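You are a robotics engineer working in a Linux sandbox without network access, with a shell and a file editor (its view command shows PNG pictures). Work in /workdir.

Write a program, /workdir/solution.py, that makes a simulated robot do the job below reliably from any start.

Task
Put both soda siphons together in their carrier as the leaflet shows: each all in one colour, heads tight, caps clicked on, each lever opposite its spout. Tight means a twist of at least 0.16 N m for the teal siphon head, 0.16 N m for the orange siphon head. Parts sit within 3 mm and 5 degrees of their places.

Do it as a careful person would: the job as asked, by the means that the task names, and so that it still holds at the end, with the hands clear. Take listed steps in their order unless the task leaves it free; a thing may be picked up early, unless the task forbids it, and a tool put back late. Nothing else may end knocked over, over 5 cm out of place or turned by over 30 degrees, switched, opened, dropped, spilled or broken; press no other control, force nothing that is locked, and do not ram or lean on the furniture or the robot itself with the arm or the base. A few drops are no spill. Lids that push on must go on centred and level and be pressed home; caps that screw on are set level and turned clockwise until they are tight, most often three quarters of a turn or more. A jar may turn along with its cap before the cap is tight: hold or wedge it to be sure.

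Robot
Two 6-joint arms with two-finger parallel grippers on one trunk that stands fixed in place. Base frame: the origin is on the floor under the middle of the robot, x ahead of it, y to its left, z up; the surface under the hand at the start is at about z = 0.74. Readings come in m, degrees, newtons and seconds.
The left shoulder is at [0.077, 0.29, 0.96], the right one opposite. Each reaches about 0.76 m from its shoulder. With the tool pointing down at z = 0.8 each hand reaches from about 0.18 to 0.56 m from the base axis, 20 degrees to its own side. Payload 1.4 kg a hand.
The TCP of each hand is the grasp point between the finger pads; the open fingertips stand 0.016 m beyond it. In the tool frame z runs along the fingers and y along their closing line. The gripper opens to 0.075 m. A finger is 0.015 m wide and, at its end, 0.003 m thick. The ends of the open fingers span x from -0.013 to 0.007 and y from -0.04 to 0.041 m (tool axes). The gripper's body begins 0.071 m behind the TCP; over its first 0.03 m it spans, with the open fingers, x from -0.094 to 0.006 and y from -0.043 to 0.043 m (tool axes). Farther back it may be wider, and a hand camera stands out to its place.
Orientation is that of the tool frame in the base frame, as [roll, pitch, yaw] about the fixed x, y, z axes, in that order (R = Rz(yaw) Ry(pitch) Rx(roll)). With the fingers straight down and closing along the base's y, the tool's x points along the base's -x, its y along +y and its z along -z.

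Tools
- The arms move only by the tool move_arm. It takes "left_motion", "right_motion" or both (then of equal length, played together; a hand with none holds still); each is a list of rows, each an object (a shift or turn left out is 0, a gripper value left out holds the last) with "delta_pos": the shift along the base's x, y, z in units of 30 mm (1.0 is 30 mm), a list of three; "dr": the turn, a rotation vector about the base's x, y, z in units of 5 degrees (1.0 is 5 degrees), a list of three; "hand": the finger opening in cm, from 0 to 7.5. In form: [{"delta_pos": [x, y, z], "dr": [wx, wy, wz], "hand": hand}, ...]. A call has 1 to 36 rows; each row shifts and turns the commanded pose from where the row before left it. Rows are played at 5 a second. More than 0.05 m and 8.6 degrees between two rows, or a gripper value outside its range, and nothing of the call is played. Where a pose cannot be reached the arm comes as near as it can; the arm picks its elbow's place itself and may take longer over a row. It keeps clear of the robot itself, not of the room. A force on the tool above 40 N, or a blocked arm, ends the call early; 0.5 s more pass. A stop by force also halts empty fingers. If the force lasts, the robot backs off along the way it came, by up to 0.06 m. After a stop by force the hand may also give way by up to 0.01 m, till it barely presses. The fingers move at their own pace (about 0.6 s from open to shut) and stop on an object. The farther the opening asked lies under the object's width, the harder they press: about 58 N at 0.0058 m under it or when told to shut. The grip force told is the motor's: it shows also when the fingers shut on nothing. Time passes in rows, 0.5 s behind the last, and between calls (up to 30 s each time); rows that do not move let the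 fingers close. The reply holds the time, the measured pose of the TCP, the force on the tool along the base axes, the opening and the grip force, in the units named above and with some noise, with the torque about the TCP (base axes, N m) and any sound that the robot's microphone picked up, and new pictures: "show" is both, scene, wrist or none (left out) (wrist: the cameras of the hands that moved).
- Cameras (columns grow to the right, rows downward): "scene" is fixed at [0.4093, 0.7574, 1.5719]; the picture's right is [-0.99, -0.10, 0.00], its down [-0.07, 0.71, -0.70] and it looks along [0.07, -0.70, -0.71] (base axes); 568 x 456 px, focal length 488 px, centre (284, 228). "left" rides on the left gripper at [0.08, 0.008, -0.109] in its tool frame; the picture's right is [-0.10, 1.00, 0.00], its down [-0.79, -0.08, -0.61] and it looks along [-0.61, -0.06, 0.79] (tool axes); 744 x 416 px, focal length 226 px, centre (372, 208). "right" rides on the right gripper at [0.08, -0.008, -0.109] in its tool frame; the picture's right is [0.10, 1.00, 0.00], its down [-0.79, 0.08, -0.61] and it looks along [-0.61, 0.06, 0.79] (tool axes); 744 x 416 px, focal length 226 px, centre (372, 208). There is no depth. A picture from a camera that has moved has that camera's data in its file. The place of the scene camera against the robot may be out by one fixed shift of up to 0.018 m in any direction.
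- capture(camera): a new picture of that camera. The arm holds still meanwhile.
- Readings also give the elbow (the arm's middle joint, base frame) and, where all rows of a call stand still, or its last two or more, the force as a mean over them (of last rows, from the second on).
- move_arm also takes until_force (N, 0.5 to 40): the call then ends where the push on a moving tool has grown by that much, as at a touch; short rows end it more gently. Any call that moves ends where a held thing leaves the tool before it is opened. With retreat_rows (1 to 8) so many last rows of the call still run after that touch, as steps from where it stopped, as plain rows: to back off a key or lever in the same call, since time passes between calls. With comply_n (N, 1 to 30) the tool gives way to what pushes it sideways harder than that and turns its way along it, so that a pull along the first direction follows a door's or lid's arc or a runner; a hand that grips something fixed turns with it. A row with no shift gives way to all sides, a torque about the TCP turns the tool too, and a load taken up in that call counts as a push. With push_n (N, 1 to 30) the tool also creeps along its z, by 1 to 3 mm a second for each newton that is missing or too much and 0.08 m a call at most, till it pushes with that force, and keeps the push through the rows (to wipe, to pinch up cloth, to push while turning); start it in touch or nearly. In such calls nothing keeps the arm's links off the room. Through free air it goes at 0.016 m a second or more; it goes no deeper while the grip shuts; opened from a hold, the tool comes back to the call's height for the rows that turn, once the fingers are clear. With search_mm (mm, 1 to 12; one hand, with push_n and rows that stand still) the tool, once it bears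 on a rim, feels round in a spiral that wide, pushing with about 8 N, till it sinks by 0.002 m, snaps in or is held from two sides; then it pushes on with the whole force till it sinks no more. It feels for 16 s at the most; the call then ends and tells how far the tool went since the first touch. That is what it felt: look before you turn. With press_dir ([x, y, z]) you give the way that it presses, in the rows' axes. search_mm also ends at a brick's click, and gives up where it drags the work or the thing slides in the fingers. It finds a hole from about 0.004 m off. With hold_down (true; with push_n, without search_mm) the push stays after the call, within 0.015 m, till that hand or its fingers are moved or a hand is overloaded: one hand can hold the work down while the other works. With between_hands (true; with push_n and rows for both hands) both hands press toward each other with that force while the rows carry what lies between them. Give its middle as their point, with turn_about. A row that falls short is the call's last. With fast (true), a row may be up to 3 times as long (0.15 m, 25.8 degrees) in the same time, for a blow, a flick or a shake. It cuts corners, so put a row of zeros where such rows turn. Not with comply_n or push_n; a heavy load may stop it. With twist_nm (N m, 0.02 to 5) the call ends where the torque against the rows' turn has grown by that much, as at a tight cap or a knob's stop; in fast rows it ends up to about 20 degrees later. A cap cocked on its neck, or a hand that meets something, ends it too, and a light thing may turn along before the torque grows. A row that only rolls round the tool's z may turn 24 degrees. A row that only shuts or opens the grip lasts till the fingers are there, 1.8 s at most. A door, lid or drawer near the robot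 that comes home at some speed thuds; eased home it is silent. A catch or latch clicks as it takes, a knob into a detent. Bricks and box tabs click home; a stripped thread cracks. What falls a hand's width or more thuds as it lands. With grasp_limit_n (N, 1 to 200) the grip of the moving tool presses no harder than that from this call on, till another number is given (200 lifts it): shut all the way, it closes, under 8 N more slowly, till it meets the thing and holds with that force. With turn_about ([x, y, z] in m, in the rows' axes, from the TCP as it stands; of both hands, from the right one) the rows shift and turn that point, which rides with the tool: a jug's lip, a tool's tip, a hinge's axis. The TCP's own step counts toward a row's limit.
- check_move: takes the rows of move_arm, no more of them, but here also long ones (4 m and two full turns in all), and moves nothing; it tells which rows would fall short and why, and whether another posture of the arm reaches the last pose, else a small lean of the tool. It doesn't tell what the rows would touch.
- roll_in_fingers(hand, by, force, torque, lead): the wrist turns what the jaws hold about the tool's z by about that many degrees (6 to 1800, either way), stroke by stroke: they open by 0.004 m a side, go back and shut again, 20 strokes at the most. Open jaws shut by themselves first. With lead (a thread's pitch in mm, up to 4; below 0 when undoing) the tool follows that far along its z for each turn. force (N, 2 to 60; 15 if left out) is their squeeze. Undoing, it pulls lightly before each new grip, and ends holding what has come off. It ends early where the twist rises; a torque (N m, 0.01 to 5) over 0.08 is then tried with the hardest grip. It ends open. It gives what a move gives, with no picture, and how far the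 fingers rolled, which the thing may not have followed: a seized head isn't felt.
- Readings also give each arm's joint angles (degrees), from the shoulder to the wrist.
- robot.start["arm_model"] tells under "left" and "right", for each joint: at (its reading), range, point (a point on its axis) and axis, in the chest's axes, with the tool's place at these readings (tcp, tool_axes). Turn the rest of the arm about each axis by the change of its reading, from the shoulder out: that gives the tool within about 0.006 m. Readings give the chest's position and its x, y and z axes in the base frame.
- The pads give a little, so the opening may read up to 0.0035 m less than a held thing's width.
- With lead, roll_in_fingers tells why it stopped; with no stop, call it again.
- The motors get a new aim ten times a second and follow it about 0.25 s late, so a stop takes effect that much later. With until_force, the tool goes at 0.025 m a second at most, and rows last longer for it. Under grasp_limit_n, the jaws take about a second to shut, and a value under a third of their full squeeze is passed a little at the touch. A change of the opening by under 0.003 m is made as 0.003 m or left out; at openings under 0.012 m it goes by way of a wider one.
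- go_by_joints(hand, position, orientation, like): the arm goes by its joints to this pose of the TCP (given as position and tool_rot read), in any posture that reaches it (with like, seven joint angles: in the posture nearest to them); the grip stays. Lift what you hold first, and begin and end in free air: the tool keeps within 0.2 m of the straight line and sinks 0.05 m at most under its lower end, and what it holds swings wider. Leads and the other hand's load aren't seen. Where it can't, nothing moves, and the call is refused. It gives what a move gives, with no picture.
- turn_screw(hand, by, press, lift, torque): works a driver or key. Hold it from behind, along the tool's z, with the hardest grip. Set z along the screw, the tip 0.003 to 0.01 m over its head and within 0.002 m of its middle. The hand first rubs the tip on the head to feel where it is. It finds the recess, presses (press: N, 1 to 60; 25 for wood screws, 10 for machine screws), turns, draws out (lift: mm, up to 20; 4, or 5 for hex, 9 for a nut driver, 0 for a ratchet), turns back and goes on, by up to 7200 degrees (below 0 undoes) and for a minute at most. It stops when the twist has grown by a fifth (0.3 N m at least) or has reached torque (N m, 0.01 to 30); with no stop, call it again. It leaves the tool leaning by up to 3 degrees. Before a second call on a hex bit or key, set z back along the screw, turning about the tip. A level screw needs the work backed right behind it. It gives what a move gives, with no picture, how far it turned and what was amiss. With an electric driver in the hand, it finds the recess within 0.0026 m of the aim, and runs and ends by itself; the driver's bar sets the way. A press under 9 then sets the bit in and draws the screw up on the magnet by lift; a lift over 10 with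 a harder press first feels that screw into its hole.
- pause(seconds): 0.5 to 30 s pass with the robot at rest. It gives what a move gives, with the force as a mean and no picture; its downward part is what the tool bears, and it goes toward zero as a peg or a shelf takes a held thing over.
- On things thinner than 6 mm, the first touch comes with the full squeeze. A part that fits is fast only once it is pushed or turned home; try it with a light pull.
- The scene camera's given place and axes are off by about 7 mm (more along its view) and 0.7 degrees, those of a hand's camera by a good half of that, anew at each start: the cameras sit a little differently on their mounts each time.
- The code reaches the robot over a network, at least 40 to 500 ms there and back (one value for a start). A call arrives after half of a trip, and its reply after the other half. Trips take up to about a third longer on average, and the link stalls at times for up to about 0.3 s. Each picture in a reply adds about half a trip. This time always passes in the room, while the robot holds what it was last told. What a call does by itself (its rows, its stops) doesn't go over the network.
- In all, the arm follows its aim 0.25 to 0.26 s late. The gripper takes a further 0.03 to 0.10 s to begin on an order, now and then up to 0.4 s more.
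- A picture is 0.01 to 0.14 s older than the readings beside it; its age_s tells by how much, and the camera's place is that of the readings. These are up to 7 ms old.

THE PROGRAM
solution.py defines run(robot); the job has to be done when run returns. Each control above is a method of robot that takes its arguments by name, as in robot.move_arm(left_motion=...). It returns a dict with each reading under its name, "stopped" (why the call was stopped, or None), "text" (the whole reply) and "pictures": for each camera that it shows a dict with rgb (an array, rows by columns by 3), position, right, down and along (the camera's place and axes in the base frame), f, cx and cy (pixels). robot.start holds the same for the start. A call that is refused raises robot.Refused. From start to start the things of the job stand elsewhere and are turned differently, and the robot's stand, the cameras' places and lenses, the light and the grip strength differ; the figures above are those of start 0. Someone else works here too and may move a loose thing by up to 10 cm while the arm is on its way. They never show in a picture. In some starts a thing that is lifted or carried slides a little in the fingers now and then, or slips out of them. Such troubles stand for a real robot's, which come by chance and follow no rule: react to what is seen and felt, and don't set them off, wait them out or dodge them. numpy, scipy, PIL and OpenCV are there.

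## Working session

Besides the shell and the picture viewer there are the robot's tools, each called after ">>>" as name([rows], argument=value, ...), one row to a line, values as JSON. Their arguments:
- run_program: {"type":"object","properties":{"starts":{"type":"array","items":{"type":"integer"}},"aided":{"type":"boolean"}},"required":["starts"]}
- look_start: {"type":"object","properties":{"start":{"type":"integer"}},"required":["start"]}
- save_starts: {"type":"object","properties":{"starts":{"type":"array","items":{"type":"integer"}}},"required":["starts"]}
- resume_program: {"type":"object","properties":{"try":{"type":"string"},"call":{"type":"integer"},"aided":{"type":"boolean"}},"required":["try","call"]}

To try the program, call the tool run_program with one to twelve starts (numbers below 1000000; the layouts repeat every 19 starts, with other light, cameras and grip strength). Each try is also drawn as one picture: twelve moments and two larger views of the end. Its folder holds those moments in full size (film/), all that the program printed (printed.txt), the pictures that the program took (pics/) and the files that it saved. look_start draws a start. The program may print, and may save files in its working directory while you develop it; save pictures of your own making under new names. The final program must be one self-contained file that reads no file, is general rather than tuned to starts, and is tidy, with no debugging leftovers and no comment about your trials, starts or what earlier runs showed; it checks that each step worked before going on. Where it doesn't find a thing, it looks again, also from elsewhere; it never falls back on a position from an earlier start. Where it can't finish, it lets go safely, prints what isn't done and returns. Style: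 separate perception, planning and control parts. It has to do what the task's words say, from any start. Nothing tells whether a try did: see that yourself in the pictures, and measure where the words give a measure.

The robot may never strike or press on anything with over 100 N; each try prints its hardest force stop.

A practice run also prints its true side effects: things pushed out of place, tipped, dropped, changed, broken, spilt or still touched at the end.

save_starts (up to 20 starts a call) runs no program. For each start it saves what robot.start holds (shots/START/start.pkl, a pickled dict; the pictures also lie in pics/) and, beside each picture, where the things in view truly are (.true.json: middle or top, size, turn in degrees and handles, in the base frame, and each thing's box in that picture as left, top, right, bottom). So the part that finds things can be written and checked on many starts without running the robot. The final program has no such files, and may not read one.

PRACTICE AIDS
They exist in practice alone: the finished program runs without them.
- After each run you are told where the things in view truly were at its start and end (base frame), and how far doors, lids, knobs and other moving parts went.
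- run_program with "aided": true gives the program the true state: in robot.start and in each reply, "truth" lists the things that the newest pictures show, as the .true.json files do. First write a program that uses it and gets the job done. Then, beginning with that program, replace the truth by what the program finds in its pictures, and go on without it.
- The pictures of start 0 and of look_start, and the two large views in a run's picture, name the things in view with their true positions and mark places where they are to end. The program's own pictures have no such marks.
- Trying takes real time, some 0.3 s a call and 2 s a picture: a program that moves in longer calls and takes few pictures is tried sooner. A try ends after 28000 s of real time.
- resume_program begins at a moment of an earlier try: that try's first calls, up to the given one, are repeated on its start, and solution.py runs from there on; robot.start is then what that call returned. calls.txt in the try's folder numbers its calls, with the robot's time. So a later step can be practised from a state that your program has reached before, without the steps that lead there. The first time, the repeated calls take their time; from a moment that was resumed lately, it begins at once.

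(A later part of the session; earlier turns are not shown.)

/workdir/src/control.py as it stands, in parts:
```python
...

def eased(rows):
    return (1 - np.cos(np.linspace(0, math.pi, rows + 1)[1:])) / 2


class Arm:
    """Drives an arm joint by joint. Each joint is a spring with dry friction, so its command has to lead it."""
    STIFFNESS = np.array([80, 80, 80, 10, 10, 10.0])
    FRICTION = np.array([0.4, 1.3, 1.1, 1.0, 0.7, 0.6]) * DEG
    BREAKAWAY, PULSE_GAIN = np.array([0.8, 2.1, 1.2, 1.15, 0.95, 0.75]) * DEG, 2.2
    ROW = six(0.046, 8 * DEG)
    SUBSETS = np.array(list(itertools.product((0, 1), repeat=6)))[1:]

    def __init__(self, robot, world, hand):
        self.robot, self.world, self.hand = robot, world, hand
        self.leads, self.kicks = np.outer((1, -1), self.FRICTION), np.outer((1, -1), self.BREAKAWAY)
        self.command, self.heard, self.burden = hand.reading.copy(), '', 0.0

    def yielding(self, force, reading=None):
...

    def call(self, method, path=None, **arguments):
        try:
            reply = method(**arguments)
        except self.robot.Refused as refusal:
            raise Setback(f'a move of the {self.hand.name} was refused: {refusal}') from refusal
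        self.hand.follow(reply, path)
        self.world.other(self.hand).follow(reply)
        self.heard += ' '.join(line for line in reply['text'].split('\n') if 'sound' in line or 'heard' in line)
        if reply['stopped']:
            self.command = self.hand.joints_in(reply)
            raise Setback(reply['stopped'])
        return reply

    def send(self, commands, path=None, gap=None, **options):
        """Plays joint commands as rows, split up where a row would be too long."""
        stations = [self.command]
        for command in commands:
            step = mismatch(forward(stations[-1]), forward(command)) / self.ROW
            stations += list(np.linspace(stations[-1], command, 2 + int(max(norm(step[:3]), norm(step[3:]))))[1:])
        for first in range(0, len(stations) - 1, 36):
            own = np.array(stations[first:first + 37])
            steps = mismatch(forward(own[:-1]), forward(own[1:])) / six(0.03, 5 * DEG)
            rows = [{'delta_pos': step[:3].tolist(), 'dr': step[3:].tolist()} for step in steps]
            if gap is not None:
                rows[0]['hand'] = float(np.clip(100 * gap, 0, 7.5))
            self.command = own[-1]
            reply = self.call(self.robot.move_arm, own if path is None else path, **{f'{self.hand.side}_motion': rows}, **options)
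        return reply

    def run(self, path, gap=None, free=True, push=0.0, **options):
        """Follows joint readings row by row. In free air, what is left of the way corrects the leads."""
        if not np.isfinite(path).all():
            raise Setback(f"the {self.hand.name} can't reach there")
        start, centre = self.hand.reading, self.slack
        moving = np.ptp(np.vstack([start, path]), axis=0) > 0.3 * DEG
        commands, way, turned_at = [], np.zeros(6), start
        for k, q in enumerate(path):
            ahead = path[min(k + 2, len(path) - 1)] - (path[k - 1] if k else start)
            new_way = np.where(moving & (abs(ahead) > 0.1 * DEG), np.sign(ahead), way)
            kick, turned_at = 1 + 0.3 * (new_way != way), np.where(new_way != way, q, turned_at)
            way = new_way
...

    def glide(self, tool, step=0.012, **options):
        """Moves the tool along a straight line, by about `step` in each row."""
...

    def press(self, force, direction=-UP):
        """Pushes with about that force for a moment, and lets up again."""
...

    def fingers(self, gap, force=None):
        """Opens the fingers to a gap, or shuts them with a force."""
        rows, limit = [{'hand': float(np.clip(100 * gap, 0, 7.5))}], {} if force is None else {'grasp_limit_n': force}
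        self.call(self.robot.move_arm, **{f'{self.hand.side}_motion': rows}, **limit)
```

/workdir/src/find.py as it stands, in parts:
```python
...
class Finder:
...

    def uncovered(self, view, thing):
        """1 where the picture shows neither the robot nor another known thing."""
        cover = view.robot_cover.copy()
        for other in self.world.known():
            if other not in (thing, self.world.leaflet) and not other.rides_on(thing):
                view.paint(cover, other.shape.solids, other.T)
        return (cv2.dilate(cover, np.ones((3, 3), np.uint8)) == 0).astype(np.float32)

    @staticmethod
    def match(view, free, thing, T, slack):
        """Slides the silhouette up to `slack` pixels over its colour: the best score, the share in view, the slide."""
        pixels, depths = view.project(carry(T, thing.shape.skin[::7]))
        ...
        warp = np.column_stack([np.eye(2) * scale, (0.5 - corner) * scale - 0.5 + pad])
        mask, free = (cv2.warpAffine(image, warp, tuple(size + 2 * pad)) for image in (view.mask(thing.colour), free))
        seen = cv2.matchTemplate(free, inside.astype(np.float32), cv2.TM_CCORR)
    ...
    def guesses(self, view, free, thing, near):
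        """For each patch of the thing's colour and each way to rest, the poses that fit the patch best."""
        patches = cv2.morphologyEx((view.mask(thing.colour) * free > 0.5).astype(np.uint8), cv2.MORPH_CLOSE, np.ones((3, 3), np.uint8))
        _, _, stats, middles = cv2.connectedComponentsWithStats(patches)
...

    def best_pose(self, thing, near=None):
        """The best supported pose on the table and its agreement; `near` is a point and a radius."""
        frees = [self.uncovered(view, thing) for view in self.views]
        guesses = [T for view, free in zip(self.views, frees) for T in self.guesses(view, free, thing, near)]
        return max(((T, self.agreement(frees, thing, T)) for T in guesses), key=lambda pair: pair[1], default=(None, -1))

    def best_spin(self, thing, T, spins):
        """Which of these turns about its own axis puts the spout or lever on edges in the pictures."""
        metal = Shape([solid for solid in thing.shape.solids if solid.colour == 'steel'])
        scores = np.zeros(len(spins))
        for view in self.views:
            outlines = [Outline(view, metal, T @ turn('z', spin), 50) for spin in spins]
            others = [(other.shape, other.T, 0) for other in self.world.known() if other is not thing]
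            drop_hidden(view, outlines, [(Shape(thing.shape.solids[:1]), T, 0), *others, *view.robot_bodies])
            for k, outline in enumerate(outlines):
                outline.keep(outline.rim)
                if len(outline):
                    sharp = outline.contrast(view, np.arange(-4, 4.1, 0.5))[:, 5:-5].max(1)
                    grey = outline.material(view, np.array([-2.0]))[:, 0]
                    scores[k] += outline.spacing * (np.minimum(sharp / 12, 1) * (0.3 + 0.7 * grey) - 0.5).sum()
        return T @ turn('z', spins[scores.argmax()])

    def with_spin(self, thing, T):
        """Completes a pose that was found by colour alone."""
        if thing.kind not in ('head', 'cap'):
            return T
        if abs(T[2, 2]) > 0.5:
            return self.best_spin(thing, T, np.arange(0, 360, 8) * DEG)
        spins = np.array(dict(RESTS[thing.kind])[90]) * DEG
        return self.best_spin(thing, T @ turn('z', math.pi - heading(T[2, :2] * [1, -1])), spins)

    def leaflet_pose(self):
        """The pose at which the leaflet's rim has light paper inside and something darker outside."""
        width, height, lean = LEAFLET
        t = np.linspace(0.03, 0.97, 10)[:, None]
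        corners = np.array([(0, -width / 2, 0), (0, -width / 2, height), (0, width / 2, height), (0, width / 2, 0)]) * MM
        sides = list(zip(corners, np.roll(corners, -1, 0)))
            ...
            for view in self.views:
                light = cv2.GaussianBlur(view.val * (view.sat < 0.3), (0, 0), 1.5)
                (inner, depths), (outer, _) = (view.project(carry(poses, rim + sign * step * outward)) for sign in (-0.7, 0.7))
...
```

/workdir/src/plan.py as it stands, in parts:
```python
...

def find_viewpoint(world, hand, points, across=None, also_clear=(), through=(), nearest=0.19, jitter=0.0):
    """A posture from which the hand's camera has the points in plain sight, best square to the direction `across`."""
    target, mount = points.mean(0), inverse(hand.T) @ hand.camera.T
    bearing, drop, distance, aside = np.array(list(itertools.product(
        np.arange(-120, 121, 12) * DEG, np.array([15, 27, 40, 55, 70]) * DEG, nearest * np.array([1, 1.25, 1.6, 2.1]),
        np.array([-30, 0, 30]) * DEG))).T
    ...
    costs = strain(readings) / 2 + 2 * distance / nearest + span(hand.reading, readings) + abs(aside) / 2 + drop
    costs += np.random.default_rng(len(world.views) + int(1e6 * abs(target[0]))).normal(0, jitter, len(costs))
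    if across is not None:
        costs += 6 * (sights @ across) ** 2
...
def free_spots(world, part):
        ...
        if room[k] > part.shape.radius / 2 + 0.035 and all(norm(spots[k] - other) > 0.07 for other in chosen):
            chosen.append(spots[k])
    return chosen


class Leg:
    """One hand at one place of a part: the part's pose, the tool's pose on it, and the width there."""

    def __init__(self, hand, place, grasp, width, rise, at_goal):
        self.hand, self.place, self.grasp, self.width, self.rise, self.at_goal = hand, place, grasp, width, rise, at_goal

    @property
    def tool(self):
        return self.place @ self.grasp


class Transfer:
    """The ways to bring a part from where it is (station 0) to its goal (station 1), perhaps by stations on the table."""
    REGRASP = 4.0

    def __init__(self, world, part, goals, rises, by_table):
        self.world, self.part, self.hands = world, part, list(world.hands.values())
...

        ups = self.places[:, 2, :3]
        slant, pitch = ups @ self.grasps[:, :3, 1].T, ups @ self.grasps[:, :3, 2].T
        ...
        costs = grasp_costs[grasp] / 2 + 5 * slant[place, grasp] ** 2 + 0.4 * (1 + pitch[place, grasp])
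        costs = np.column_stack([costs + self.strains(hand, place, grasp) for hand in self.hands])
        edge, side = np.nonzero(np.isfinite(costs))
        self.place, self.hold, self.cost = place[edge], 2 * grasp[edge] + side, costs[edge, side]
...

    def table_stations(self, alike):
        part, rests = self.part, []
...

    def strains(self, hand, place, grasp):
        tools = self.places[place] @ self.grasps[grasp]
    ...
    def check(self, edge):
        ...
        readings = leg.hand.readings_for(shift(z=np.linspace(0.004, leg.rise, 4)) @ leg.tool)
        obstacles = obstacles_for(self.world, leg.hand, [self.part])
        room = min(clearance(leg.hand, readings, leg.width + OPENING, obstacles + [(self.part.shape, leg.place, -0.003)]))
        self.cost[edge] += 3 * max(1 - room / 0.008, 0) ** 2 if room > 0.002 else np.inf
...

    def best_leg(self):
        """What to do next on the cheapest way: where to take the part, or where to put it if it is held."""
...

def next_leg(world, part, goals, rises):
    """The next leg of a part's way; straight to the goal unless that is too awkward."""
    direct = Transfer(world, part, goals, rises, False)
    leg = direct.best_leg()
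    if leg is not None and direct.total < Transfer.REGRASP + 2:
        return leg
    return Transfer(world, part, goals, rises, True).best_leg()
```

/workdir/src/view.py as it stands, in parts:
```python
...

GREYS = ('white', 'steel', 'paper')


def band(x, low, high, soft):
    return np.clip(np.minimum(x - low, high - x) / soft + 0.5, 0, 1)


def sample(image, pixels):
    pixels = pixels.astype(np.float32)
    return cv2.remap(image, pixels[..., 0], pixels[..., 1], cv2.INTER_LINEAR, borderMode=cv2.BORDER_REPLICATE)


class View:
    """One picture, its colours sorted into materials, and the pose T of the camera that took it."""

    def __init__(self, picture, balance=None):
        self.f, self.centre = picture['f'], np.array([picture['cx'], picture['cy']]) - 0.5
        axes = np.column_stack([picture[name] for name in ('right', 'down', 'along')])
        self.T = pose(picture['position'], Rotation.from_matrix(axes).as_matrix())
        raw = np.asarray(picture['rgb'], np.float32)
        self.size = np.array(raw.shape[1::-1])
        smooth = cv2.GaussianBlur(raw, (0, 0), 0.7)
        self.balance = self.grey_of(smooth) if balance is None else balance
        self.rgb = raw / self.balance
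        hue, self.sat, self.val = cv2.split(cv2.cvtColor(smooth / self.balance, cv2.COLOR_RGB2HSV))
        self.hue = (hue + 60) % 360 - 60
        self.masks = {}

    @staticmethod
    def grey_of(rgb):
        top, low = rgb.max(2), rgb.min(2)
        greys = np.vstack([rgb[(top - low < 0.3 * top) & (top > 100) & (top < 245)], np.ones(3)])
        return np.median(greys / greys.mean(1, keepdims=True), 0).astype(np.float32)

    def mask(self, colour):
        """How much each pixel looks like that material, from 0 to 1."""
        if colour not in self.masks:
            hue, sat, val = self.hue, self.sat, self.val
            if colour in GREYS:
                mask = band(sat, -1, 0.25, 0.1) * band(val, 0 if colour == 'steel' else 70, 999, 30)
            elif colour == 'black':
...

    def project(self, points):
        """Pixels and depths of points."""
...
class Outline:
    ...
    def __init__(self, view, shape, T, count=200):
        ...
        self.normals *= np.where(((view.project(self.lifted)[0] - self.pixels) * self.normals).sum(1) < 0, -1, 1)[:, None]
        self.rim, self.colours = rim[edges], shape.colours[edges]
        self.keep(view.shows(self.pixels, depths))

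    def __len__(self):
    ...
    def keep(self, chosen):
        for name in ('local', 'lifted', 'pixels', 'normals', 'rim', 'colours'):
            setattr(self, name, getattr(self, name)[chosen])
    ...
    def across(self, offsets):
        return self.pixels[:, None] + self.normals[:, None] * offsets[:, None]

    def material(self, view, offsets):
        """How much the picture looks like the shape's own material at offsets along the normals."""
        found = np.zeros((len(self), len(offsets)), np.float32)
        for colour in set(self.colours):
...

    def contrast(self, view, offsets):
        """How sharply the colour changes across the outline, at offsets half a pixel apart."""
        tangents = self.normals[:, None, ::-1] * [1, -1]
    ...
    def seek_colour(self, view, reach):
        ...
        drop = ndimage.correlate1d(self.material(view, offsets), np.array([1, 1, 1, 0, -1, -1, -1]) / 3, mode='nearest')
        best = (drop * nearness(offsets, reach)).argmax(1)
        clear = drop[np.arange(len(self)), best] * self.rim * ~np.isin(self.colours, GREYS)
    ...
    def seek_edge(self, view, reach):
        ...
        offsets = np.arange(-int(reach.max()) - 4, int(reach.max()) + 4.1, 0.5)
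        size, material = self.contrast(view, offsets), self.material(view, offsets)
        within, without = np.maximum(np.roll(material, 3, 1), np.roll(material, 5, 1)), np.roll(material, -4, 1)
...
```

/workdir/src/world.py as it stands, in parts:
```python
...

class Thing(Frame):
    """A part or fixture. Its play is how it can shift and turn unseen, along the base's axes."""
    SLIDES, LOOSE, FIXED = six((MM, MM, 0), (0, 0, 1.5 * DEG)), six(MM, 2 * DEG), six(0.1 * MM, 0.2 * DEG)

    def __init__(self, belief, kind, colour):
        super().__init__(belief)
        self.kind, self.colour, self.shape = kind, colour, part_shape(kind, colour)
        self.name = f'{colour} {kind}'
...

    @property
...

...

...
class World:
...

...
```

```bash
cd /workdir && cat > /tmp/ed.py <<'EOF'
exec(open('/workdir/sub.py').read())
span_sub('view','GREYS =','    def project(', '''GREYS = ('white', 'steel', 'paper')
# The hues and the saturations of the coloured materials: lowest, highest, and how softly each range ends.
TINTS = {'teal': ((160, 198, 8), (0.3, 9, 0.15)), 'red': ((-10, 12, 4), (0.33, 9, 0.15)),
         'orange': ((12, 28, 4), (0.55, 9, 0.12)), 'brown': ((15, 28, 4), (0.28, 0.6, 0.1)),
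         'wood': ((27, 62, 4), (0.2, 0.68, 0.1)), 'brass': ((29, 55, 4), (0.35, 9, 0.15))}


def band(x, low, high, soft):
    return np.clip(np.minimum(x - low, high - x) / soft + 0.5, 0, 1)


def sample(image, pixels):
    pixels = pixels.astype(np.float32)
    return cv2.remap(image, pixels[..., 0], pixels[..., 1], cv2.INTER_LINEAR, borderMode=cv2.BORDER_REPLICATE).astype(np.float32)


def grey_balance(picture):
    """The colour cast of a camera."""
    rgb = cv2.GaussianBlur(np.asarray(picture['rgb'], np.float32), (0, 0), 0.7)
    top, low = rgb.max(2), rgb.min(2)
    greys = np.vstack([rgb[(top - low < 0.3 * top) & (top > 100) & (top < 245)], np.ones(3)])
    return np.median(greys / greys.mean(1, keepdims=True), 0).astype(np.float32)


def camera_pose(picture):
    axes = np.column_stack([picture[name] for name in ('right', 'down', 'along')])
    return pose(picture['position'], Rotation.from_matrix(axes).as_matrix())


class View:
    """One picture, with masks from 0 to 255 for how much its pixels look like each material, and its camera's pose T."""

    def __init__(self, name, picture, camera, balance):
        self.name, self.camera, self.T, self.robot_cover = name, camera, camera.T, None
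        self.f, self.centre = picture['f'], np.array([picture['cx'], picture['cy']]) - 0.5
        self.rgb = np.asarray(picture['rgb'], np.uint8)
        self.size = np.array(self.rgb.shape[1::-1])
        smooth = cv2.GaussianBlur(self.rgb.astype(np.float32), (0, 0), 0.7) / balance
        hue, sat, val = cv2.split(cv2.cvtColor(smooth, cv2.COLOR_RGB2HSV))
        hue = (hue + 60) % 360 - 60
        warm_hue = hue - np.clip(val - 140, 0, 130) * 0.07  # warm colours turn yellow where they are bright
        masks = {colour: band(hue if colour in ('teal', 'red') else warm_hue, *hues) * band(sat, *sats) * band(sat * val, 12, 999, 8)
                 for colour, (hues, sats) in TINTS.items()}
        masks['steel'] = band(sat, -1, 0.25, 0.1) * band(val, 0, 999, 30)
        masks['white'] = masks['steel'] * band(val, 70, 999, 30)
        masks['black'] = band(val, -99, 100, 30) * band(sat * val, -99, 16, 8)
        self.masks = {colour: (255 * mask).astype(np.uint8) for colour, mask in masks.items()}
        self.light = np.minimum(val * (sat < 0.3), 255).astype(np.uint8)

''')
sub('view',"GREYS = ('white', 'steel', 'paper')","GREYS = ('white', 'steel')")
sub('view',"        self.rim, self.colours = rim[edges], shape.colours[edges]\n","        self.rim, self.colours = rim[edges], shape.colours[edges]\n        self.deep = 0.7 * np.minimum(norm(self.local[:, :2], axis=1), 0.025) * view.f / np.maximum(depths, 0.02)\n")
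sub('view',"'rim', 'colours'):","'rim', 'colours', 'deep'):")
sub('view',"self.normals[:, None] * offsets[:, None]","self.normals[:, None] * offsets[..., None]")
span_sub('view',"        found = np.zeros((len(self), len(offsets))","    def contrast",'''        pixels = self.across(offsets)
        found = np.zeros(pixels.shape[:2], np.float32)
        for colour in set(self.colours):
            found[self.colours == colour] = sample(view.masks[colour], pixels[self.colours == colour]) / 255
        return found

    def within(self, view, offsets):
        """The same just inside these offsets or, as rims mirror other colours, well inside them."""
        near = np.maximum(self.material(view, offsets - 1.5), self.material(view, offsets - 2.5))
        return np.maximum(near, 0.6 * self.material(view, offsets - self.deep[:, None]))

''')
sub('view',"        best = (drop * nearness","        drop *= np.minimum(ndimage.maximum_filter1d(self.contrast(view, offsets), 5) / 12, 1)\n        best = (drop * nearness")
span_sub('view',"        size, material = self.contrast","        peak =","        size, within, without = self.contrast(view, offsets), self.within(view, offsets), self.material(view, offsets + 2)\n")
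sub('view',"at offsets half a pixel apart","at evenly spaced offsets")

sub('world',"inverse(read) @ View(reply['pictures'][side]).T","inverse(read) @ camera_pose(reply['pictures'][side])")
sub('world',"sample(view.val, outline","sample(view.light, outline")
sub('world',"View(reply['pictures']['scene']).T","camera_pose(reply['pictures']['scene'])")
sub('world',"View(reply['pictures'][name]).balance","grey_balance(reply['pictures'][name])")
span_sub('world',"        view = View(picture, self.balances","    def robot_bodies","        return View(name, picture, self.cameras[name], self.balances[name])\n\n")
sub('world',"blurred = cv2.GaussianBlur(view.mask(thing.colour), (0, 0), 2) * (thing.colour not in GREYS)\n            scores += (sample(blurred, pixels) * view.shows(pixels, seen[..., 2])).sum(1)",
"blurred = cv2.GaussianBlur(view.masks[thing.colour], (0, 0), 2)\n            scores += (sample(blurred, pixels) / 255 * view.shows(pixels, seen[..., 2])).sum(1) * (thing.colour not in GREYS)")
sub('world',"inside = outline.material(self.view, np.array([-6.0, -4, -3, -2, -1])).max(1) > 0.4","inside = outline.within(self.view, np.array([-3.5, -1.5, 0.5])).max(1) > 0.4")
sub('find',"mask, free = (cv2.warpAffine(image, warp, tuple(size + 2 * pad)) for image in (view.mask(thing.colour), free))","mask, free = (cv2.warpAffine(image, warp, tuple(size + 2 * pad)) / np.float32(255) for image in (view.masks[thing.colour], free))")
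sub('find',"return (cv2.dilate(cover, np.ones((3, 3), np.uint8)) == 0).astype(np.float32)","return 255 - cv2.dilate(cover, np.ones((3, 3), np.uint8))")
sub('find','"""1 where the picture','"""255 where the picture')
sub('find',"(view.mask(thing.colour) * free > 0.5)","(view.masks[thing.colour] & free > 127)")
sub('find',"cv2.GaussianBlur(view.val * (view.sat < 0.3), (0, 0), 1.5)","cv2.GaussianBlur(view.light, (0, 0), 1.5)")
EOF
python3 /tmp/ed.py && time python3 reg.py 009_start0 009_start6 013 018 023 024
```

```text
009_start0 46 missed 7 84l:tbottle 86l:tbottle 99l:tbottle 103l:tbottle 109l:tbottle 112l:tbottle 116l:tbottle
009_start6 25 missed 20 0l:wcarrier 0r:wcarrier 2l:wcarrier 2l:obottle 4l:wcarrier 8l:obottle 11r:wcarrier 17r:wcarrier 21l:bpin 21l:bpin 23l:bpin 23l:bpin 29l:bpin 29l:bpin 34l:bstand 35r:wcarrier 45r:wcarrier 51r:wcarrier 54r:wcarrier 57l:tbottle
013 14 missed 0
018 25 missed 0
023 42 missed 5 451r:tbottle 511r:tbottle 514r:tbottle 555l:tbottle 576r:tcap
024 9 missed 1 590r:tcap
785 mean [0.97 0.86 0.26] p10 [0.9 0.7 0. ] 44s
real	0m44.808s
user	1m23.119s
sys	0m0.321s
```

```bash
cd /workdir && python3 v.py 023 1 2 451 555 576 576n && cp v/a.png v/b.png && python3 v.py 009_start6 1 2 2 21 34 57
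```

```text
(no output)
```

View /workdir/v/b.png

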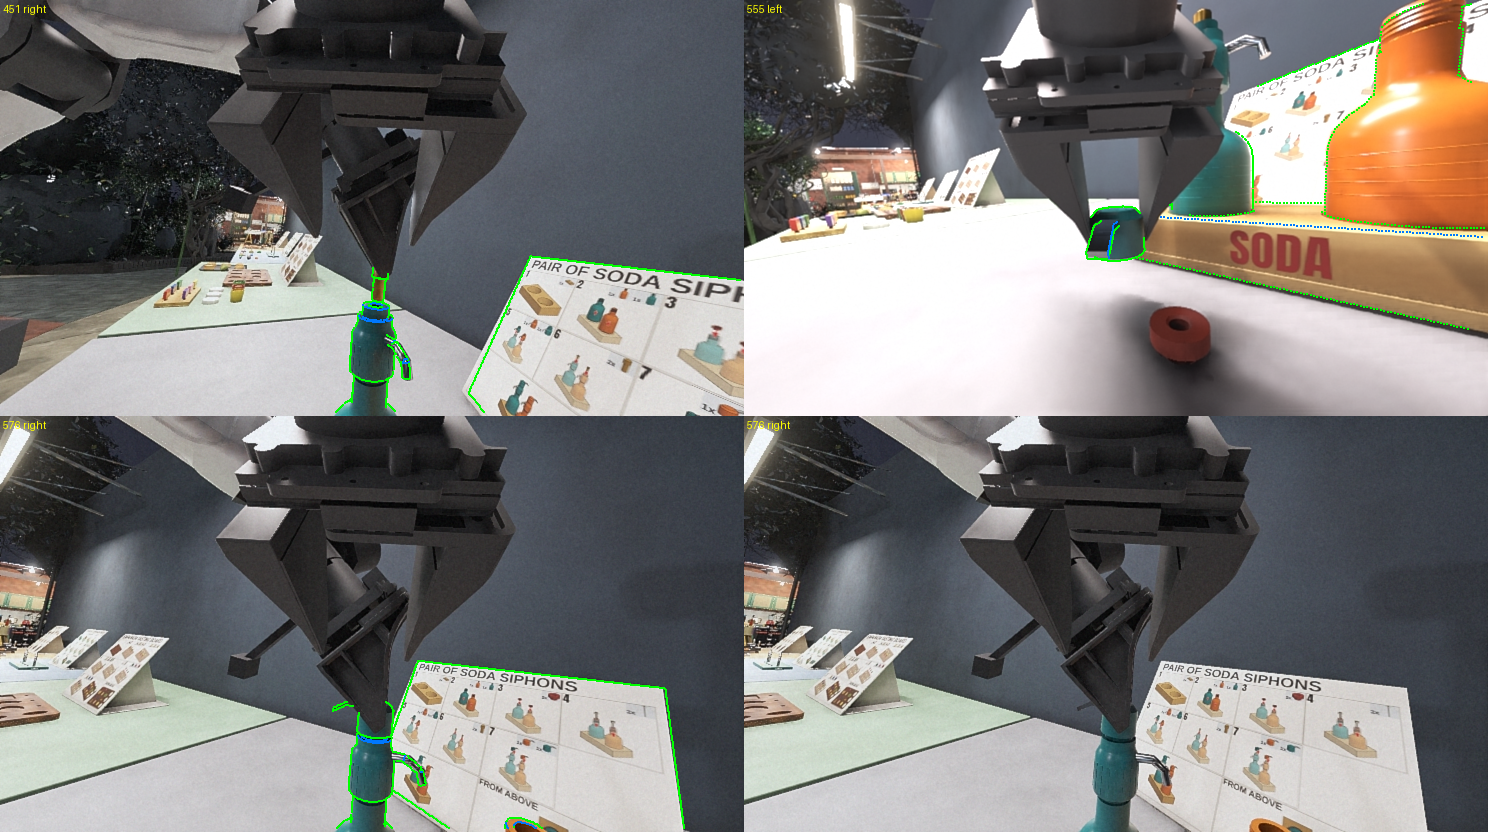

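View /workdir/v/a.png

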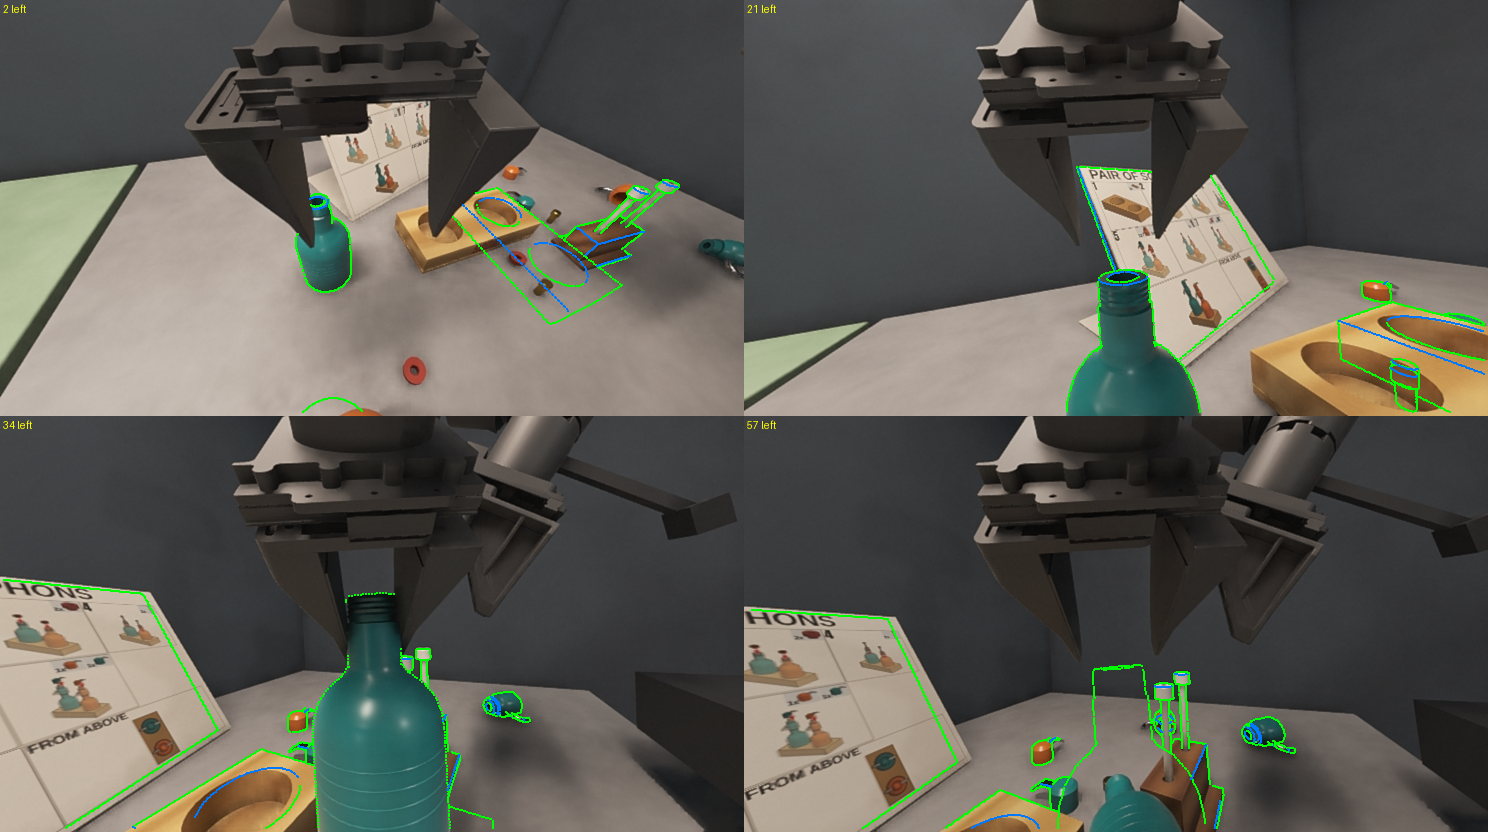

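```bash
cd /workdir && cat > /tmp/ed.py <<'EOF'
exec(open('/workdir/sub.py').read())
# ---------------- world
span_sub('world','class Thing(Frame):','    @property\n    def middle','''class Thing(Frame):
    """A part or fixture. Its play is how it can shift and turn unseen: along the base's axes, or a holding tool's."""
    SLIDES, LOOSE = six((MM, MM, 0), (0, 0, 1.5 * DEG)), six(MM, 2 * DEG)
    IN_GRIP = six((MM, 0.15 * MM, MM), (0.5 * DEG, 2 * DEG, 0.5 * DEG))

    def __init__(self, belief, kind, colour):
        super().__init__(belief)
        self.kind, self.colour, self.shape = kind, colour, part_shape(kind, colour)
        self.name, self.play = f'{colour} {kind}', self.SLIDES
        self.found = False  # its pose is known
        self.missed = False  # the last good look didn't show it there
        self.upset = False  # it may rest in an unusual way

''')
sub('world','''    def expect(self, T''','''    def shake(self, amount=1.0):
        """Allows for so much of its play."""
        self.loosen(amount * self.play, self.parent.T if isinstance(self.parent, Hand) else None)

    def supports(self):
        """The things under this one, from the top down."""
        return [self.parent, *self.parent.supports()] if isinstance(self.parent, Thing) else []

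    def expect(self, T''')
sub('world',"view.camera.doubt(self.carrier, view.T[:3, 3])","view.camera.doubt(self.cameras['scene'], view.T[:3, 3])")
sub('world',"thing.loosen(5 * thing.play)","thing.shake(5)")
sub('world',"""            thing.missed = not sighting.agrees if sighting.telling else thing.missed
""","""            if sighting.telling:
                thing.missed = not sighting.agrees if thing.parent is None else sighting.coloured < 0.45
""")
sub('world',"""        self.views.append(view)
""","""        self.views.append(view)

    def forget_views(self):
        self.spare_frames += [view.camera for view in self.views]
        self.views = []
""") if 0 else None
# ---------------- find
span_sub('find','    def uncovered','    @staticmethod','''    def uncovered(self, view, thing):
        """255 where the picture shows neither the robot nor another known thing."""
        cover = view.robot_cover.copy()
        for other in self.world.known():
            if other not in (thing, self.world.leaflet) and not other.rides_on(thing):
                view.paint(cover, other.shape.solids, other.T)
            elif other.rides_on(thing):
                cover[view.masks[other.colour] > 127] |= np.uint8(255 * (other.colour not in GREYS))
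        return 255 - cv2.dilate(cover, np.ones((3, 3), np.uint8))

''')
span_sub('find','    def best_pose','    def leaflet_pose','''    def best_pose(self, thing, near=None):
        """The best supported pose on the table, its agreement and the view that gave it; `near` is a point and a radius."""
        frees = [self.uncovered(view, thing) for view in self.views]
        guesses = [(T, view) for view, free in zip(self.views, frees) for T in self.guesses(view, free, thing, near)]
        return max(((T, self.agreement(frees, thing, T), view) for T, view in guesses), key=lambda guess: guess[1], default=(None, -1, None))

    def spin_scores(self, thing, T, spins):
        """How well each of these turns about its own axis puts the spout or lever on edges in the pictures."""
        metal, body = Shape(thing.shape.solids[1:]), Shape(thing.shape.solids[:1])
        others = [(other.shape, other.T, 0) for other in self.world.known() if other is not thing]
        scores = np.zeros(len(spins))
        for view in self.views:
            outlines = [Outline(view, metal, T @ turn('z', spin), 50) for spin in spins]
            drop_hidden(view, outlines, [(body, T, 0), *others, *view.robot_bodies])
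            for k, outline in enumerate(outlines):
                outline.keep(outline.rim)
                if len(outline):
                    sharp = outline.contrast(view, np.arange(-4, 4.1, 0.5))[:, 5:-5].max(1)
                    grey = outline.material(view, np.array([-2.0]))[:, 0]
                    scores[k] += outline.spacing * (np.minimum(sharp / 12, 1) * (0.3 + 0.7 * grey) - 0.5).sum()
        return scores

    def with_spin(self, thing, T):
        """Completes a pose that was found by colour alone; of two ways round, a fixture keeps the nearer."""
        if thing.kind in ('carrier', 'stand'):
            return T @ turn('z', math.pi * (T[:3, 0] @ thing.T[:3, 0] < 0))
        if thing.kind in ROUND:
            return T
        spins = np.arange(0, 360, 8) * DEG
        if abs(T[2, 2]) < 0.5:
            lean = angle_between(T[:3, 2], UP) / DEG
            spins = np.array(min(RESTS[thing.kind], key=lambda rest: abs(rest[0] - lean))[1]) * DEG
            T = T @ turn('z', math.pi - heading(T[2, :2] * [1, -1]))
        return T @ turn('z', spins[self.spin_scores(thing, T, spins).argmax()])

''')
# ---------------- plan
sub('plan',"also_clear=(), through=(), nearest=0.19, jitter=0.0):","also_clear=(), through=(), nearest=0.19, least_drop=0.0, chance=None):")
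sub('plan','''    costs += np.random.default_rng(len(world.views) + int(1e6 * abs(target[0]))).normal(0, jitter, len(costs))
''','''    costs += 12 * np.maximum(least_drop - drop, 0) + (0 if chance is None else chance.normal(0, 0.7, len(costs)))
''')
sub('plan','''    """A posture from which the hand's camera has the points in plain sight, best square to the direction `across`."""''',
'''    """A posture from which the hand's camera has the points in plain sight, best square to the direction `across`.

    With `chance`, a random generator, it isn't always the same one.
    """''')
sub('plan','''            chosen.append(spots[k])
    return chosen
''','''            chosen.append(spots[k])
    return chosen[:12]


def table_poses(world, part):
    """For each free spot and way to rest there, the poses of the part that look alike."""
    rests = []
    for lean, spins in RESTS[part.kind]:
        if lean == 0 or lean < 180 and (part.kind in ('head', 'tube') or part.upset and part.T[2, 2] < 0.5):
            yaws = SPINS[:1] if lean == 0 and part.kind in ROUND else SPINS[::2]
            rests += [turn('z', yaw) @ resting(part.shape, lean, spin) for spin in spins or [0] for yaw in yaws]
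    return [shift(*spot[:2]) @ rest @ alike(part) for spot in free_spots(world, part) for rest in rests]


def alike(part):
    return turn('z', SPINS[:None if part.kind in ROUND else 1])
''')
span_sub('plan','    def __init__(self, world, part, goals, rises, by_table)','        ups = self.places','''    def __init__(self, world, part, goals, rises, tables=(), also_clear=()):
        self.world, self.part, self.hands, self.also_clear = world, part, list(world.hands.values()), list(also_clear)
        self.grasps, self.widths, grasp_costs = grasps_of(part.kind)
        self.held = None
        if part.parent in self.hands:
            self.grasps = np.concatenate([self.grasps, [inverse(part.T) @ part.parent.T]])
            self.widths, grasp_costs = np.append(self.widths, part.parent.gap), np.append(grasp_costs, 0)
            self.held = 2 * (len(self.grasps) - 1) + self.hands.index(part.parent)
        stations = [(part.T @ alike(part))[:None if self.held is None else 0], goals, *tables]
        self.places, self.stations = np.concatenate(stations), np.repeat(range(len(stations)), [len(own) for own in stations])
        self.rises = np.append(rises, np.full(len(tables), 0.045))[self.stations]

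''')
span_sub('plan','    def table_stations','    def strains','')
sub('plan',"        costs = np.column_stack([costs + self.strains(hand, place, grasp) for hand in self.hands])\n",
"        batches = np.array_split(np.arange(len(place)), 1 + len(place) // 20000)\n        costs = np.column_stack([costs + np.concatenate([self.strains(hand, place[batch], grasp[batch]) for batch in batches])\n                                 for hand in self.hands])\n")
sub('plan',"obstacles = obstacles_for(self.world, leg.hand, [self.part])\n","obstacles = obstacles_for(self.world, leg.hand, [self.part]) + self.also_clear\n")
sub('plan','''    def best_leg(self):''','''    def easiest_take(self):
        """What it costs at least to get hold of the part where it is."""
        edges = np.nonzero(self.station == 0)[0]
        while np.isfinite(self.cost[edges]).any():
            edge = edges[self.cost[edges].argmin()]
            if self.checked[edge]:
                return self.cost[edge]
            self.check(edge)
        return math.inf

    def best_leg(self):''')
span_sub('plan','def next_leg',None,'''def next_leg(world, part, goals, rises):
    """The next leg of a part's way; straight to the goal unless that is too awkward."""
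    direct = Transfer(world, part, goals, rises)
    if direct.held is None and direct.easiest_take() == math.inf:
        return None
    leg = direct.best_leg()
    if leg is not None and direct.total < Transfer.REGRASP + 2:
        return leg
    return Transfer(world, part, goals, rises, table_poses(world, part)).best_leg()


def hemmed_in(world, part, bodies):
    """Whether a part would be much harder to take with these bodies in place."""
    now, later = (Transfer(world, part, np.zeros((0, 4, 4)), (0.04, 0), also_clear=extra).easiest_take() for extra in ((), bodies))
    return later > now + 2


# ======================================================================================
# Planning: turning a head on its bottle
# ======================================================================================

class Sweep:
    """A hand that grips a head from the side, just above its spout, and swings about its axis between two bearings."""
    LEAN, LOWEST, OPEN = 75 * DEG, 0.041, 0.047

    def __init__(self, head, hand, first=0.0, last=0.0):
        self.head, self.hand, self.first, self.last = head, hand, first, last

    def tool(self, bearing, lift=0.0):
        grasp = tool_pose((0, 0, 0), 0, self.LEAN) @ shift(MM, 0, -0.009)
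        height = self.LOWEST + lift - carry(grasp, (FINGER_NEAR * MM, 0, 0.016))[2]
        return pose(self.head.T[:3, 3]) @ turn('z', bearing) @ shift(z=height) @ grasp

    def bearing(self):
        return heading(self.hand.T[:2, 2])


def find_sweep(world, head):
    """The widest easy swing that either hand can make about a head, or None."""
    bearings, options = np.arange(110, -111, -5) * DEG, []
    for hand in world.hands.values():
        sweep = Sweep(head, hand)
        readings = hand.readings_for(sweep.tool(bearings, -0.004))
        costs = np.maximum(strain(readings), strain(hand.readings_for(sweep.tool(bearings, 0.035))))
        reached = np.isfinite(costs)
        if reached.any():
            room = clearance(hand, readings[reached], Sweep.OPEN, obstacles_for(world, hand, [head]))
            costs[reached] += np.where(room > 0.012, 0, np.inf)
        for first, steps in itertools.product(range(len(bearings)), range(6, 25)):
            if first + steps < len(bearings):
                worst = costs[first:first + steps + 1].max()
                options.append((steps / 24 - 0.2 * worst - 1.5 * max(worst - 0.8, 0), hand, bearings[first], bearings[first + steps]))
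    worth, *sweep = max(options, key=lambda option: option[0])
    return Sweep(head, *sweep) if np.isfinite(worth) else None
''')
# ---------------- control
span_sub('control','def eased','class Arm','''def eased(rows):
    """Fractions of a way, row by row: speeding up over three rows, and slowing down over the last three."""
    middles = np.arange(rows) + 0.5
    speeds = np.minimum(np.minimum(middles, rows - middles), 3)
    return np.cumsum(speeds) / speeds.sum()


def row_lengths(postures):
    """How many rows of the longest kind each step between these postures would fill."""
    tools = forward(np.array(postures))
    steps = mismatch(tools[:-1], tools[1:])
    return np.maximum(norm(steps[:, :3], axis=1) / 0.046, norm(steps[:, 3:], axis=1) / (8 * DEG))


''')
sub('control',"    ROW = six(0.046, 8 * DEG)\n","")
sub('control',"        self.command, self.heard, self.burden = hand.reading.copy(), '', 0.0\n",
"        self.command, self.heard, self.burden, self.shut = hand.reading.copy(), '', 0.0, False\n        self.clear_height = 0.0  # straight below this, the hand is down among things\n")
span_sub('control','    def call(','    def glide(','''    def call(self, method, path=None, **arguments):
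        try:
            reply = method(**arguments)
        except self.robot.Refused as refusal:
            raise Setback(f'a move of the {self.hand.name} was refused: {refusal}') from refusal
        self.hand.follow(reply, path)
        self.world.other(self.hand).follow(reply)
        self.heard += ''.join(line for line in reply['text'].split('\\n') if line.startswith('heard'))
        return reply

    def wait(self, seconds):
        return self.call(self.robot.pause, seconds=seconds)

    def reset_command(self):
        """Makes the robot's own command the pose at which the hand is; after a stop it isn't known."""
        reply, side = self.wait(0.5), self.hand.side
        self.command = self.hand.joints_in(reply)
        self.call(self.robot.go_by_joints, hand=side, position=reply[f'{side}_position'], orientation=reply[f'{side}_tool_rot'],
                  like=reply[f'{side}_joint angles'])

    def play(self, rows, path=None, **options):
        reply = self.call(self.robot.move_arm, path, **{f'{self.hand.side}_motion': rows}, **options)
        if reply['stopped']:
            self.reset_command()
            raise Setback(reply['stopped'])
        return reply

    def send(self, commands, path, gap=None):
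        """Plays joint commands as rows, split up where a row would be too long."""
        stations = [self.command]
        for command, length in zip(commands, row_lengths([self.command, *commands])):
            stations += list(np.linspace(stations[-1], command, 2 + int(length))[1:])
        for first in range(0, len(stations) - 1, 36):
            own = np.array(stations[first:first + 37])
            steps = mismatch(forward(own[:-1]), forward(own[1:])) / six(0.03, 5 * DEG)
            rows = [{'delta_pos': step[:3].tolist(), 'dr': step[3:].tolist()} for step in steps]
            if gap is not None:
                rows[0]['hand'], self.shut = float(np.clip(100 * gap, 0, 7.5)), False
            reply = self.play(rows, path)
            self.command = own[-1]
        return reply

    def leading(self, path):
        """The commands that draw the joints along a path, the way each one turns at last, and how far."""
        if not np.isfinite(path).all():
            raise Setback(f"the {self.hand.name} can't reach there")
        start, centre = self.hand.reading, self.slack
        moving = np.ptp(np.vstack([start, path]), axis=0) > 0.3 * DEG
        commands, way, turned_at = [], np.zeros(6), start
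        for k, q in enumerate(path):
            ahead = path[min(k + 2, len(path) - 1)] - (path[k - 1] if k else start)
            new_way = np.where(moving & (abs(ahead) > 0.1 * DEG), np.sign(ahead), way)
            kick, turned_at = 1 + 0.3 * (new_way != way), np.where(new_way != way, q, turned_at)
            way = new_way
            commands.append(np.where(moving, q, start) + centre + way * kick * (self.leads[0] - self.leads[1]) / 2)
        return np.array(commands), way, abs(path[-1] - turned_at)

    def run(self, path, gap=None, free=True):
        """Follows joint readings row by row. In free air, what is left of the way corrects the leads."""
        commands, way, last_stretch = self.leading(path)
        self.send([*commands, commands[-1], commands[-1], np.where(way != 0, path[-1], self.hand.reading) + self.slack], path, gap)
        miss = path[-1] - self.hand.reading
        if free and abs(miss).max() > 4 * DEG:
            self.reset_command()
            raise Setback(f"the {self.hand.name} didn't get there")
        if free:
            self.leads += 0.4 * miss.clip(-DEG, DEG) * (last_stretch > 2 * DEG) * (way == np.array([[1], [-1]]))

    def bear_down(self, path, pushes):
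        """Follows joint readings while pushing down by so much in each row. Returns the torque about z at their end.

        The robot stops an arm that lags too far behind its command, sooner in a call's last row.
        """
        gives = np.array([self.yielding(-UP, q) for q in path])
        lags = np.array([row_lengths([q, q + give])[0] for q, give in zip(path, gives)])
        pushes = np.minimum(pushes, np.append(np.full(len(path) - 1, 4.3), 2.0) / lags)
        reply = self.send(self.leading(path)[0] + gives * pushes[:, None], path)
        self.send([self.hand.reading + self.slack], [self.hand.reading])
        return reply[f'{self.hand.side}_wrist_torque'][2]

    def press(self, force):
        """Pushes down with about that force for a moment."""
        pushes = force * np.array([0.3, 0.6, 0.85, 1, 1, 1, 0.6, 0.25])
        self.bear_down(np.tile(self.hand.reading, (len(pushes), 1)), pushes)

    def follow_route(self, route, gap=None):
        path, self.clear_height = [self.hand.reading], 0.0
        for q in route:
            rows = 3 + int(max(10 * row_lengths(np.linspace(path[-1], q, 9)).max(), span(path[-1], q) / 0.04))
            path += list(path[-1] + np.outer(eased(rows), q - path[-1]))
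        self.run(np.array(path[1:]), gap)

''')
span_sub('control','    def press(self, force, direction',None,'''    def fingers(self, gap, force=None):
        """Opens the fingers to a gap, or shuts them with a force."""
        self.shut = force is not None
        self.play([{'hand': float(np.clip(100 * gap, 0, 7.5))}], **({'grasp_limit_n': force} if self.shut else {}))
''')
EOF
python3 /tmp/ed.py && cat > t7.py <<'EOF'
exec(open('/workdir/dev.py').read())
SEAT={'seal':(.148,.035),'tube':(.033,.155),'head':(.154,.05),'pin':(.181,.045),'cap':(.1913,.05)}
for k in map(int,sys.argv[1:]):
    st=pickle.load(open(f'shots/{k}/start.pkl','rb'));t0=time.time()
    TR={}
    for n in('scene','left','right'):
        for t in json.load(open(f'shots/{k}/pics/000_{n}.true.json'))['things']: TR[t['name'],tuple(t['centre'])]=t
    w=World(st);seed(w,TR.values())
    if not w.leaflet.found:
        V=[w.view_of(n,st['pictures'][n]) for n in w.cameras]
        for v in V: w.remember(v)
        w.leaflet.reset(Finder(w,V).leaflet_pose(),np.zeros(6),Thing.SLIDES)
    out=[]
    bodies=[(b.shape,w.carrier.T@shift(0,y,POCKET_FLOOR),0) for b,y in zip(w.bottles,(POCKET_Y,-POCKET_Y))]
    out+=[f'HEMMED:{p.name}' for p in w.heads+w.caps+w.pins+w.seals if p.found and hemmed_in(w,p,bodies)]
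    for group in (w.bottles,w.seals,w.tubes,w.heads,w.pins,w.caps):
        if group[0].kind in('seal','tube','pin'): group.sort(key=lambda t:-t.T[1,3])
        for i,part in enumerate(group):
            B=w.carrier.T@shift(0,POCKET_Y*(1-2*i),POCKET_FLOOR)
            h,rise=SEAT.get(part.kind,(0,.063))
            G=B@shift(z=h)@turn('z',math.pi)
            goals=G[None] if part.kind=='cap' else G@turn('z',SPINS)
            def fin():
                if part.kind=='head':
                    part.reset(G@shift(z=-0.009),np.zeros(6),Thing.SLIDES);s=find_sweep(w,part)
                    out.append('NOSWEEP!!' if s is None else f'[{s.hand.side[0]}{s.first/DEG:.0f},{s.last/DEG:.0f}]')
                else: part.reset(G,np.zeros(6),Thing.SLIDES)
            if not part.found: out.append(f'{part.kind}?');fin();continue
            rises=({'tube':.075,'bottle':.06}.get(part.kind,.045),rise)
            t1=time.time()
            T=Transfer(w,part,goals,rises)
            if T.easiest_take()==math.inf: out.append(f'{part.kind}:NOTAKE!!');fin();continue
            leg=T.best_leg()
            if leg is None or T.total>6: T=Transfer(w,part,goals,rises,table_poses(w,part));leg=T.best_leg()
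            if leg is None: out.append(f'{part.kind}:NONE!!');fin();continue
            legs=[T.leg(e) for e in T.chain]
            out.append(f'{part.kind}:'+''.join(l.hand.side[0].upper()+f'{math.degrees(math.acos(-l.grasp[2,2])):.0f}' for l in legs[::2])+f'({T.total:.1f}'+(f',{time.time()-t1:.0f}s)' if time.time()-t1>2 else ')'))
            fin()
    print(k,f'{time.time()-t0:.0f}s',f'{__import__("resource").getrusage(0).ru_maxrss // 1024}MB',' '.join(out),flush=True)
EOF
export OMP_NUM_THREADS=1 OPENBLAS_NUM_THREADS=1; (timeout 560 python3 t7.py 0 1 2 3 4 5 6 7 8 9 > /tmp/t7a.txt 2>&1 &  timeout 560 python3 t7.py 10 11 12 13 14 15 16 17 18 > /tmp/t7b.txt 2>&1; wait); cat /tmp/t7a.txt /tmp/t7b.txt
```

```text
0 4s 285MB bottle:L52(0.5) bottle:L52(0.5) seal:L30(0.5) seal:R38(0.6) tube:L52(1.2) tube:R52(1.2) head:R113L52(2.1) [l30,-80] head:R135L75(3.0) [r85,-30] pin:L38(0.6) pin:R45(0.7) cap:R38L38(1.4) cap:R0R45(0.7)
1 2s 304MB bottle:L52(0.5) bottle:L52(0.6) seal:L30(0.6) seal:L38(0.6) tube:L68(1.3) tube:L68(1.3) head:L90(1.7) [l50,-65] head:R75(1.1) [r75,0] pin:L38(0.6) pin:L45(0.7) cap:L38(0.4) cap:L45(0.8)
2 2s 312MB bottle:R52(0.5) bottle:L60(0.6) seal:R38(0.6) seal:R30(0.6) tube:R52(1.2) tube:R45(1.1) head:R60(1.0) [l25,-90] head:R82(5.0) [r70,-35] pin:R45(0.9) pin:R38(0.7) cap:R0R45(0.6) cap:R38(0.5)
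3 3s 325MB bottle:L52(0.5) bottle:L52(0.5) seal:L38(0.6) seal:R45(1.1) tube:L52(1.2) tube:R68(1.3) head:R105L52(2.1) [l40,-75] head:NOTAKE!! [r85,-25] pin:L45(0.7) pin:L52(0.7) cap:L45(0.5) cap:NONE!!
4 2s 325MB bottle:L52(0.5) bottle:L52(0.5) seal:L38(0.6) seal:R30(0.5) tube:L52(1.2) tube:R45(1.1) head:R83(1.3) [l25,-85] head:R60(1.7) [r80,-30] pin:L45(0.7) pin:L52(0.8) cap:L38(1.4) cap:R15R38(0.6)
5 2s 325MB bottle:R68(0.7) bottle:L52(0.5) seal:L38(0.6) seal:L45(0.6) tube:L52(1.2) tube:R68(1.3) head:R90(1.5) [l40,-75] head:R83(1.2) [r85,-25] pin:L45(0.7) pin:R52(0.7) cap:NOTAKE!! cap:NONE!!
6 3s 325MB bottle:R52(0.5) bottle:R52(0.5) seal:R23(0.5) seal:R30(0.6) tube:R45(1.1) tube:R38(1.0) head:R52(1.0) [l15,-95] head:R83(1.6) [r65,-40] pin:R30(0.6) pin:R23(0.5) cap:R45(1.4) cap:R30R30(2.0)
7 2s 325MB bottle:L52(0.5) bottle:R52(0.5) seal:R38(0.6) seal:R30(0.5) tube:R52(1.2) tube:R45(1.1) head:R83(1.2) [l25,-90] head:R68(1.0) [r70,-35] pin:L45(0.7) pin:R38(0.6) cap:R45(1.2) cap:R38R38(1.3)
8 2s 325MB bottle:L52(0.6) bottle:L52(0.5) seal:L30(0.6) seal:L38(0.6) tube:L52(1.2) tube:L52(1.3) head:R90(1.6) [l50,-65] head:NOTAKE!! [r75,0] pin:L38(0.6) pin:L45(0.7) cap:R15L38(0.6) cap:R38L45(2.0)
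9 2s 325MB bottle:L52(0.6) bottle:L52(0.5) seal:L38(0.6) seal:L45(0.6) tube:L52(1.2) tube:R68(1.3) head:R83(2.1) [l40,-75] head:R75L52(1.8) [r85,-25] pin:L45(0.7) pin:R52(1.4) cap:L45(0.6) cap:NONE!!
10 4s 285MB bottle:R52(0.5) bottle:R60(0.6) seal:L45(0.8) seal:R45(0.6) tube:R68(1.3) tube:R52(1.2) head:R45R52(3.2) [l20,-85] head:R68(1.1) [r70,-40] pin:R52(0.7) pin:R45(0.7) cap:NONE!! cap:R0R45(0.7)
11 2s 285MB bottle:R52(0.5) bottle:L52(0.5) seal:R30(0.5) seal:R23(0.5) tube:R45(1.1) tube:R38(1.0) head:R45(1.7) [l20,-90] head:R67(1.8) [r75,-35] pin:R38(0.6) pin:R30(0.7) cap:R0R38(0.6) cap:R8R30(0.6)
12 3s 305MB bottle:L52(0.5) bottle:R52(0.5) seal:L38(0.6) seal:L45(0.7) tube:L52(1.2) tube:R68(1.3) head:R75(2.1) [l40,-75] head:R135L83(2.5) [r85,-25] pin:L45(0.7) pin:L52(0.7) cap:R0L45(0.6) cap:NONE!!
13 2s 325MB bottle:L52(0.5) bottle:L60(0.6) seal:L45(0.6) seal:R38(1.0) tube:R68(1.3) tube:R52(1.2) head:R60(1.0) [l30,-85] head:NOTAKE!! [r75,-35] pin:L52(0.7) pin:R45(0.9) cap:R30L45(1.4) cap:R30R45(1.2)
14 2s 325MB bottle:R52(0.6) bottle:L75(0.9) seal:R45(0.6) seal:R38(0.6) tube:R68(1.3) tube:R52(1.2) head:R45R45(1.8) [l10,-80] head:R52(1.0) [r65,-45] pin:R52(0.7) pin:R45(0.7) cap:R45(0.9) cap:NOTAKE!!
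15 2s 325MB bottle:NONE!! bottle:NONE!! seal:NONE!! seal:NONE!! tube:NONE!! tube:NONE!! head:NONE!! NOSWEEP!! head:NONE!! NOSWEEP!! pin:NONE!! pin:NONE!! cap:NONE!! cap:NONE!!
16 3s 325MB bottle:L52(0.5) bottle:L52(0.5) seal:L45(0.6) seal:R45(0.6) tube:L68(1.3) tube:R68(1.3) head:R90R60(1.9) [l35,-80] head:R75(1.9) [r80,-30] pin:L45(0.7) pin:R52(1.1) cap:R0L45(0.6) cap:R45R45(3.3)
17 2s 325MB bottle:L52(0.5) bottle:R52(0.5) seal:R30(0.5) seal:R23(0.5) tube:R45(1.1) tube:R38(1.0) head:R83(2.3) [l20,-90] head:R83(1.2) [r70,-35] pin:R38(0.6) pin:R23(0.7) cap:R38(0.5) cap:R30(0.3)
18 2s 325MB bottle:R52(0.5) bottle:R60(0.8) seal:R45(0.6) seal:R38(0.7) tube:L68(1.3) tube:R52(1.2) head:R68(2.3) [l10,-80] head:R52(1.0) [r65,-45] pin:NOTAKE!! pin:R45(0.7) cap:R0R45(0.7) cap:R38(0.5)
```

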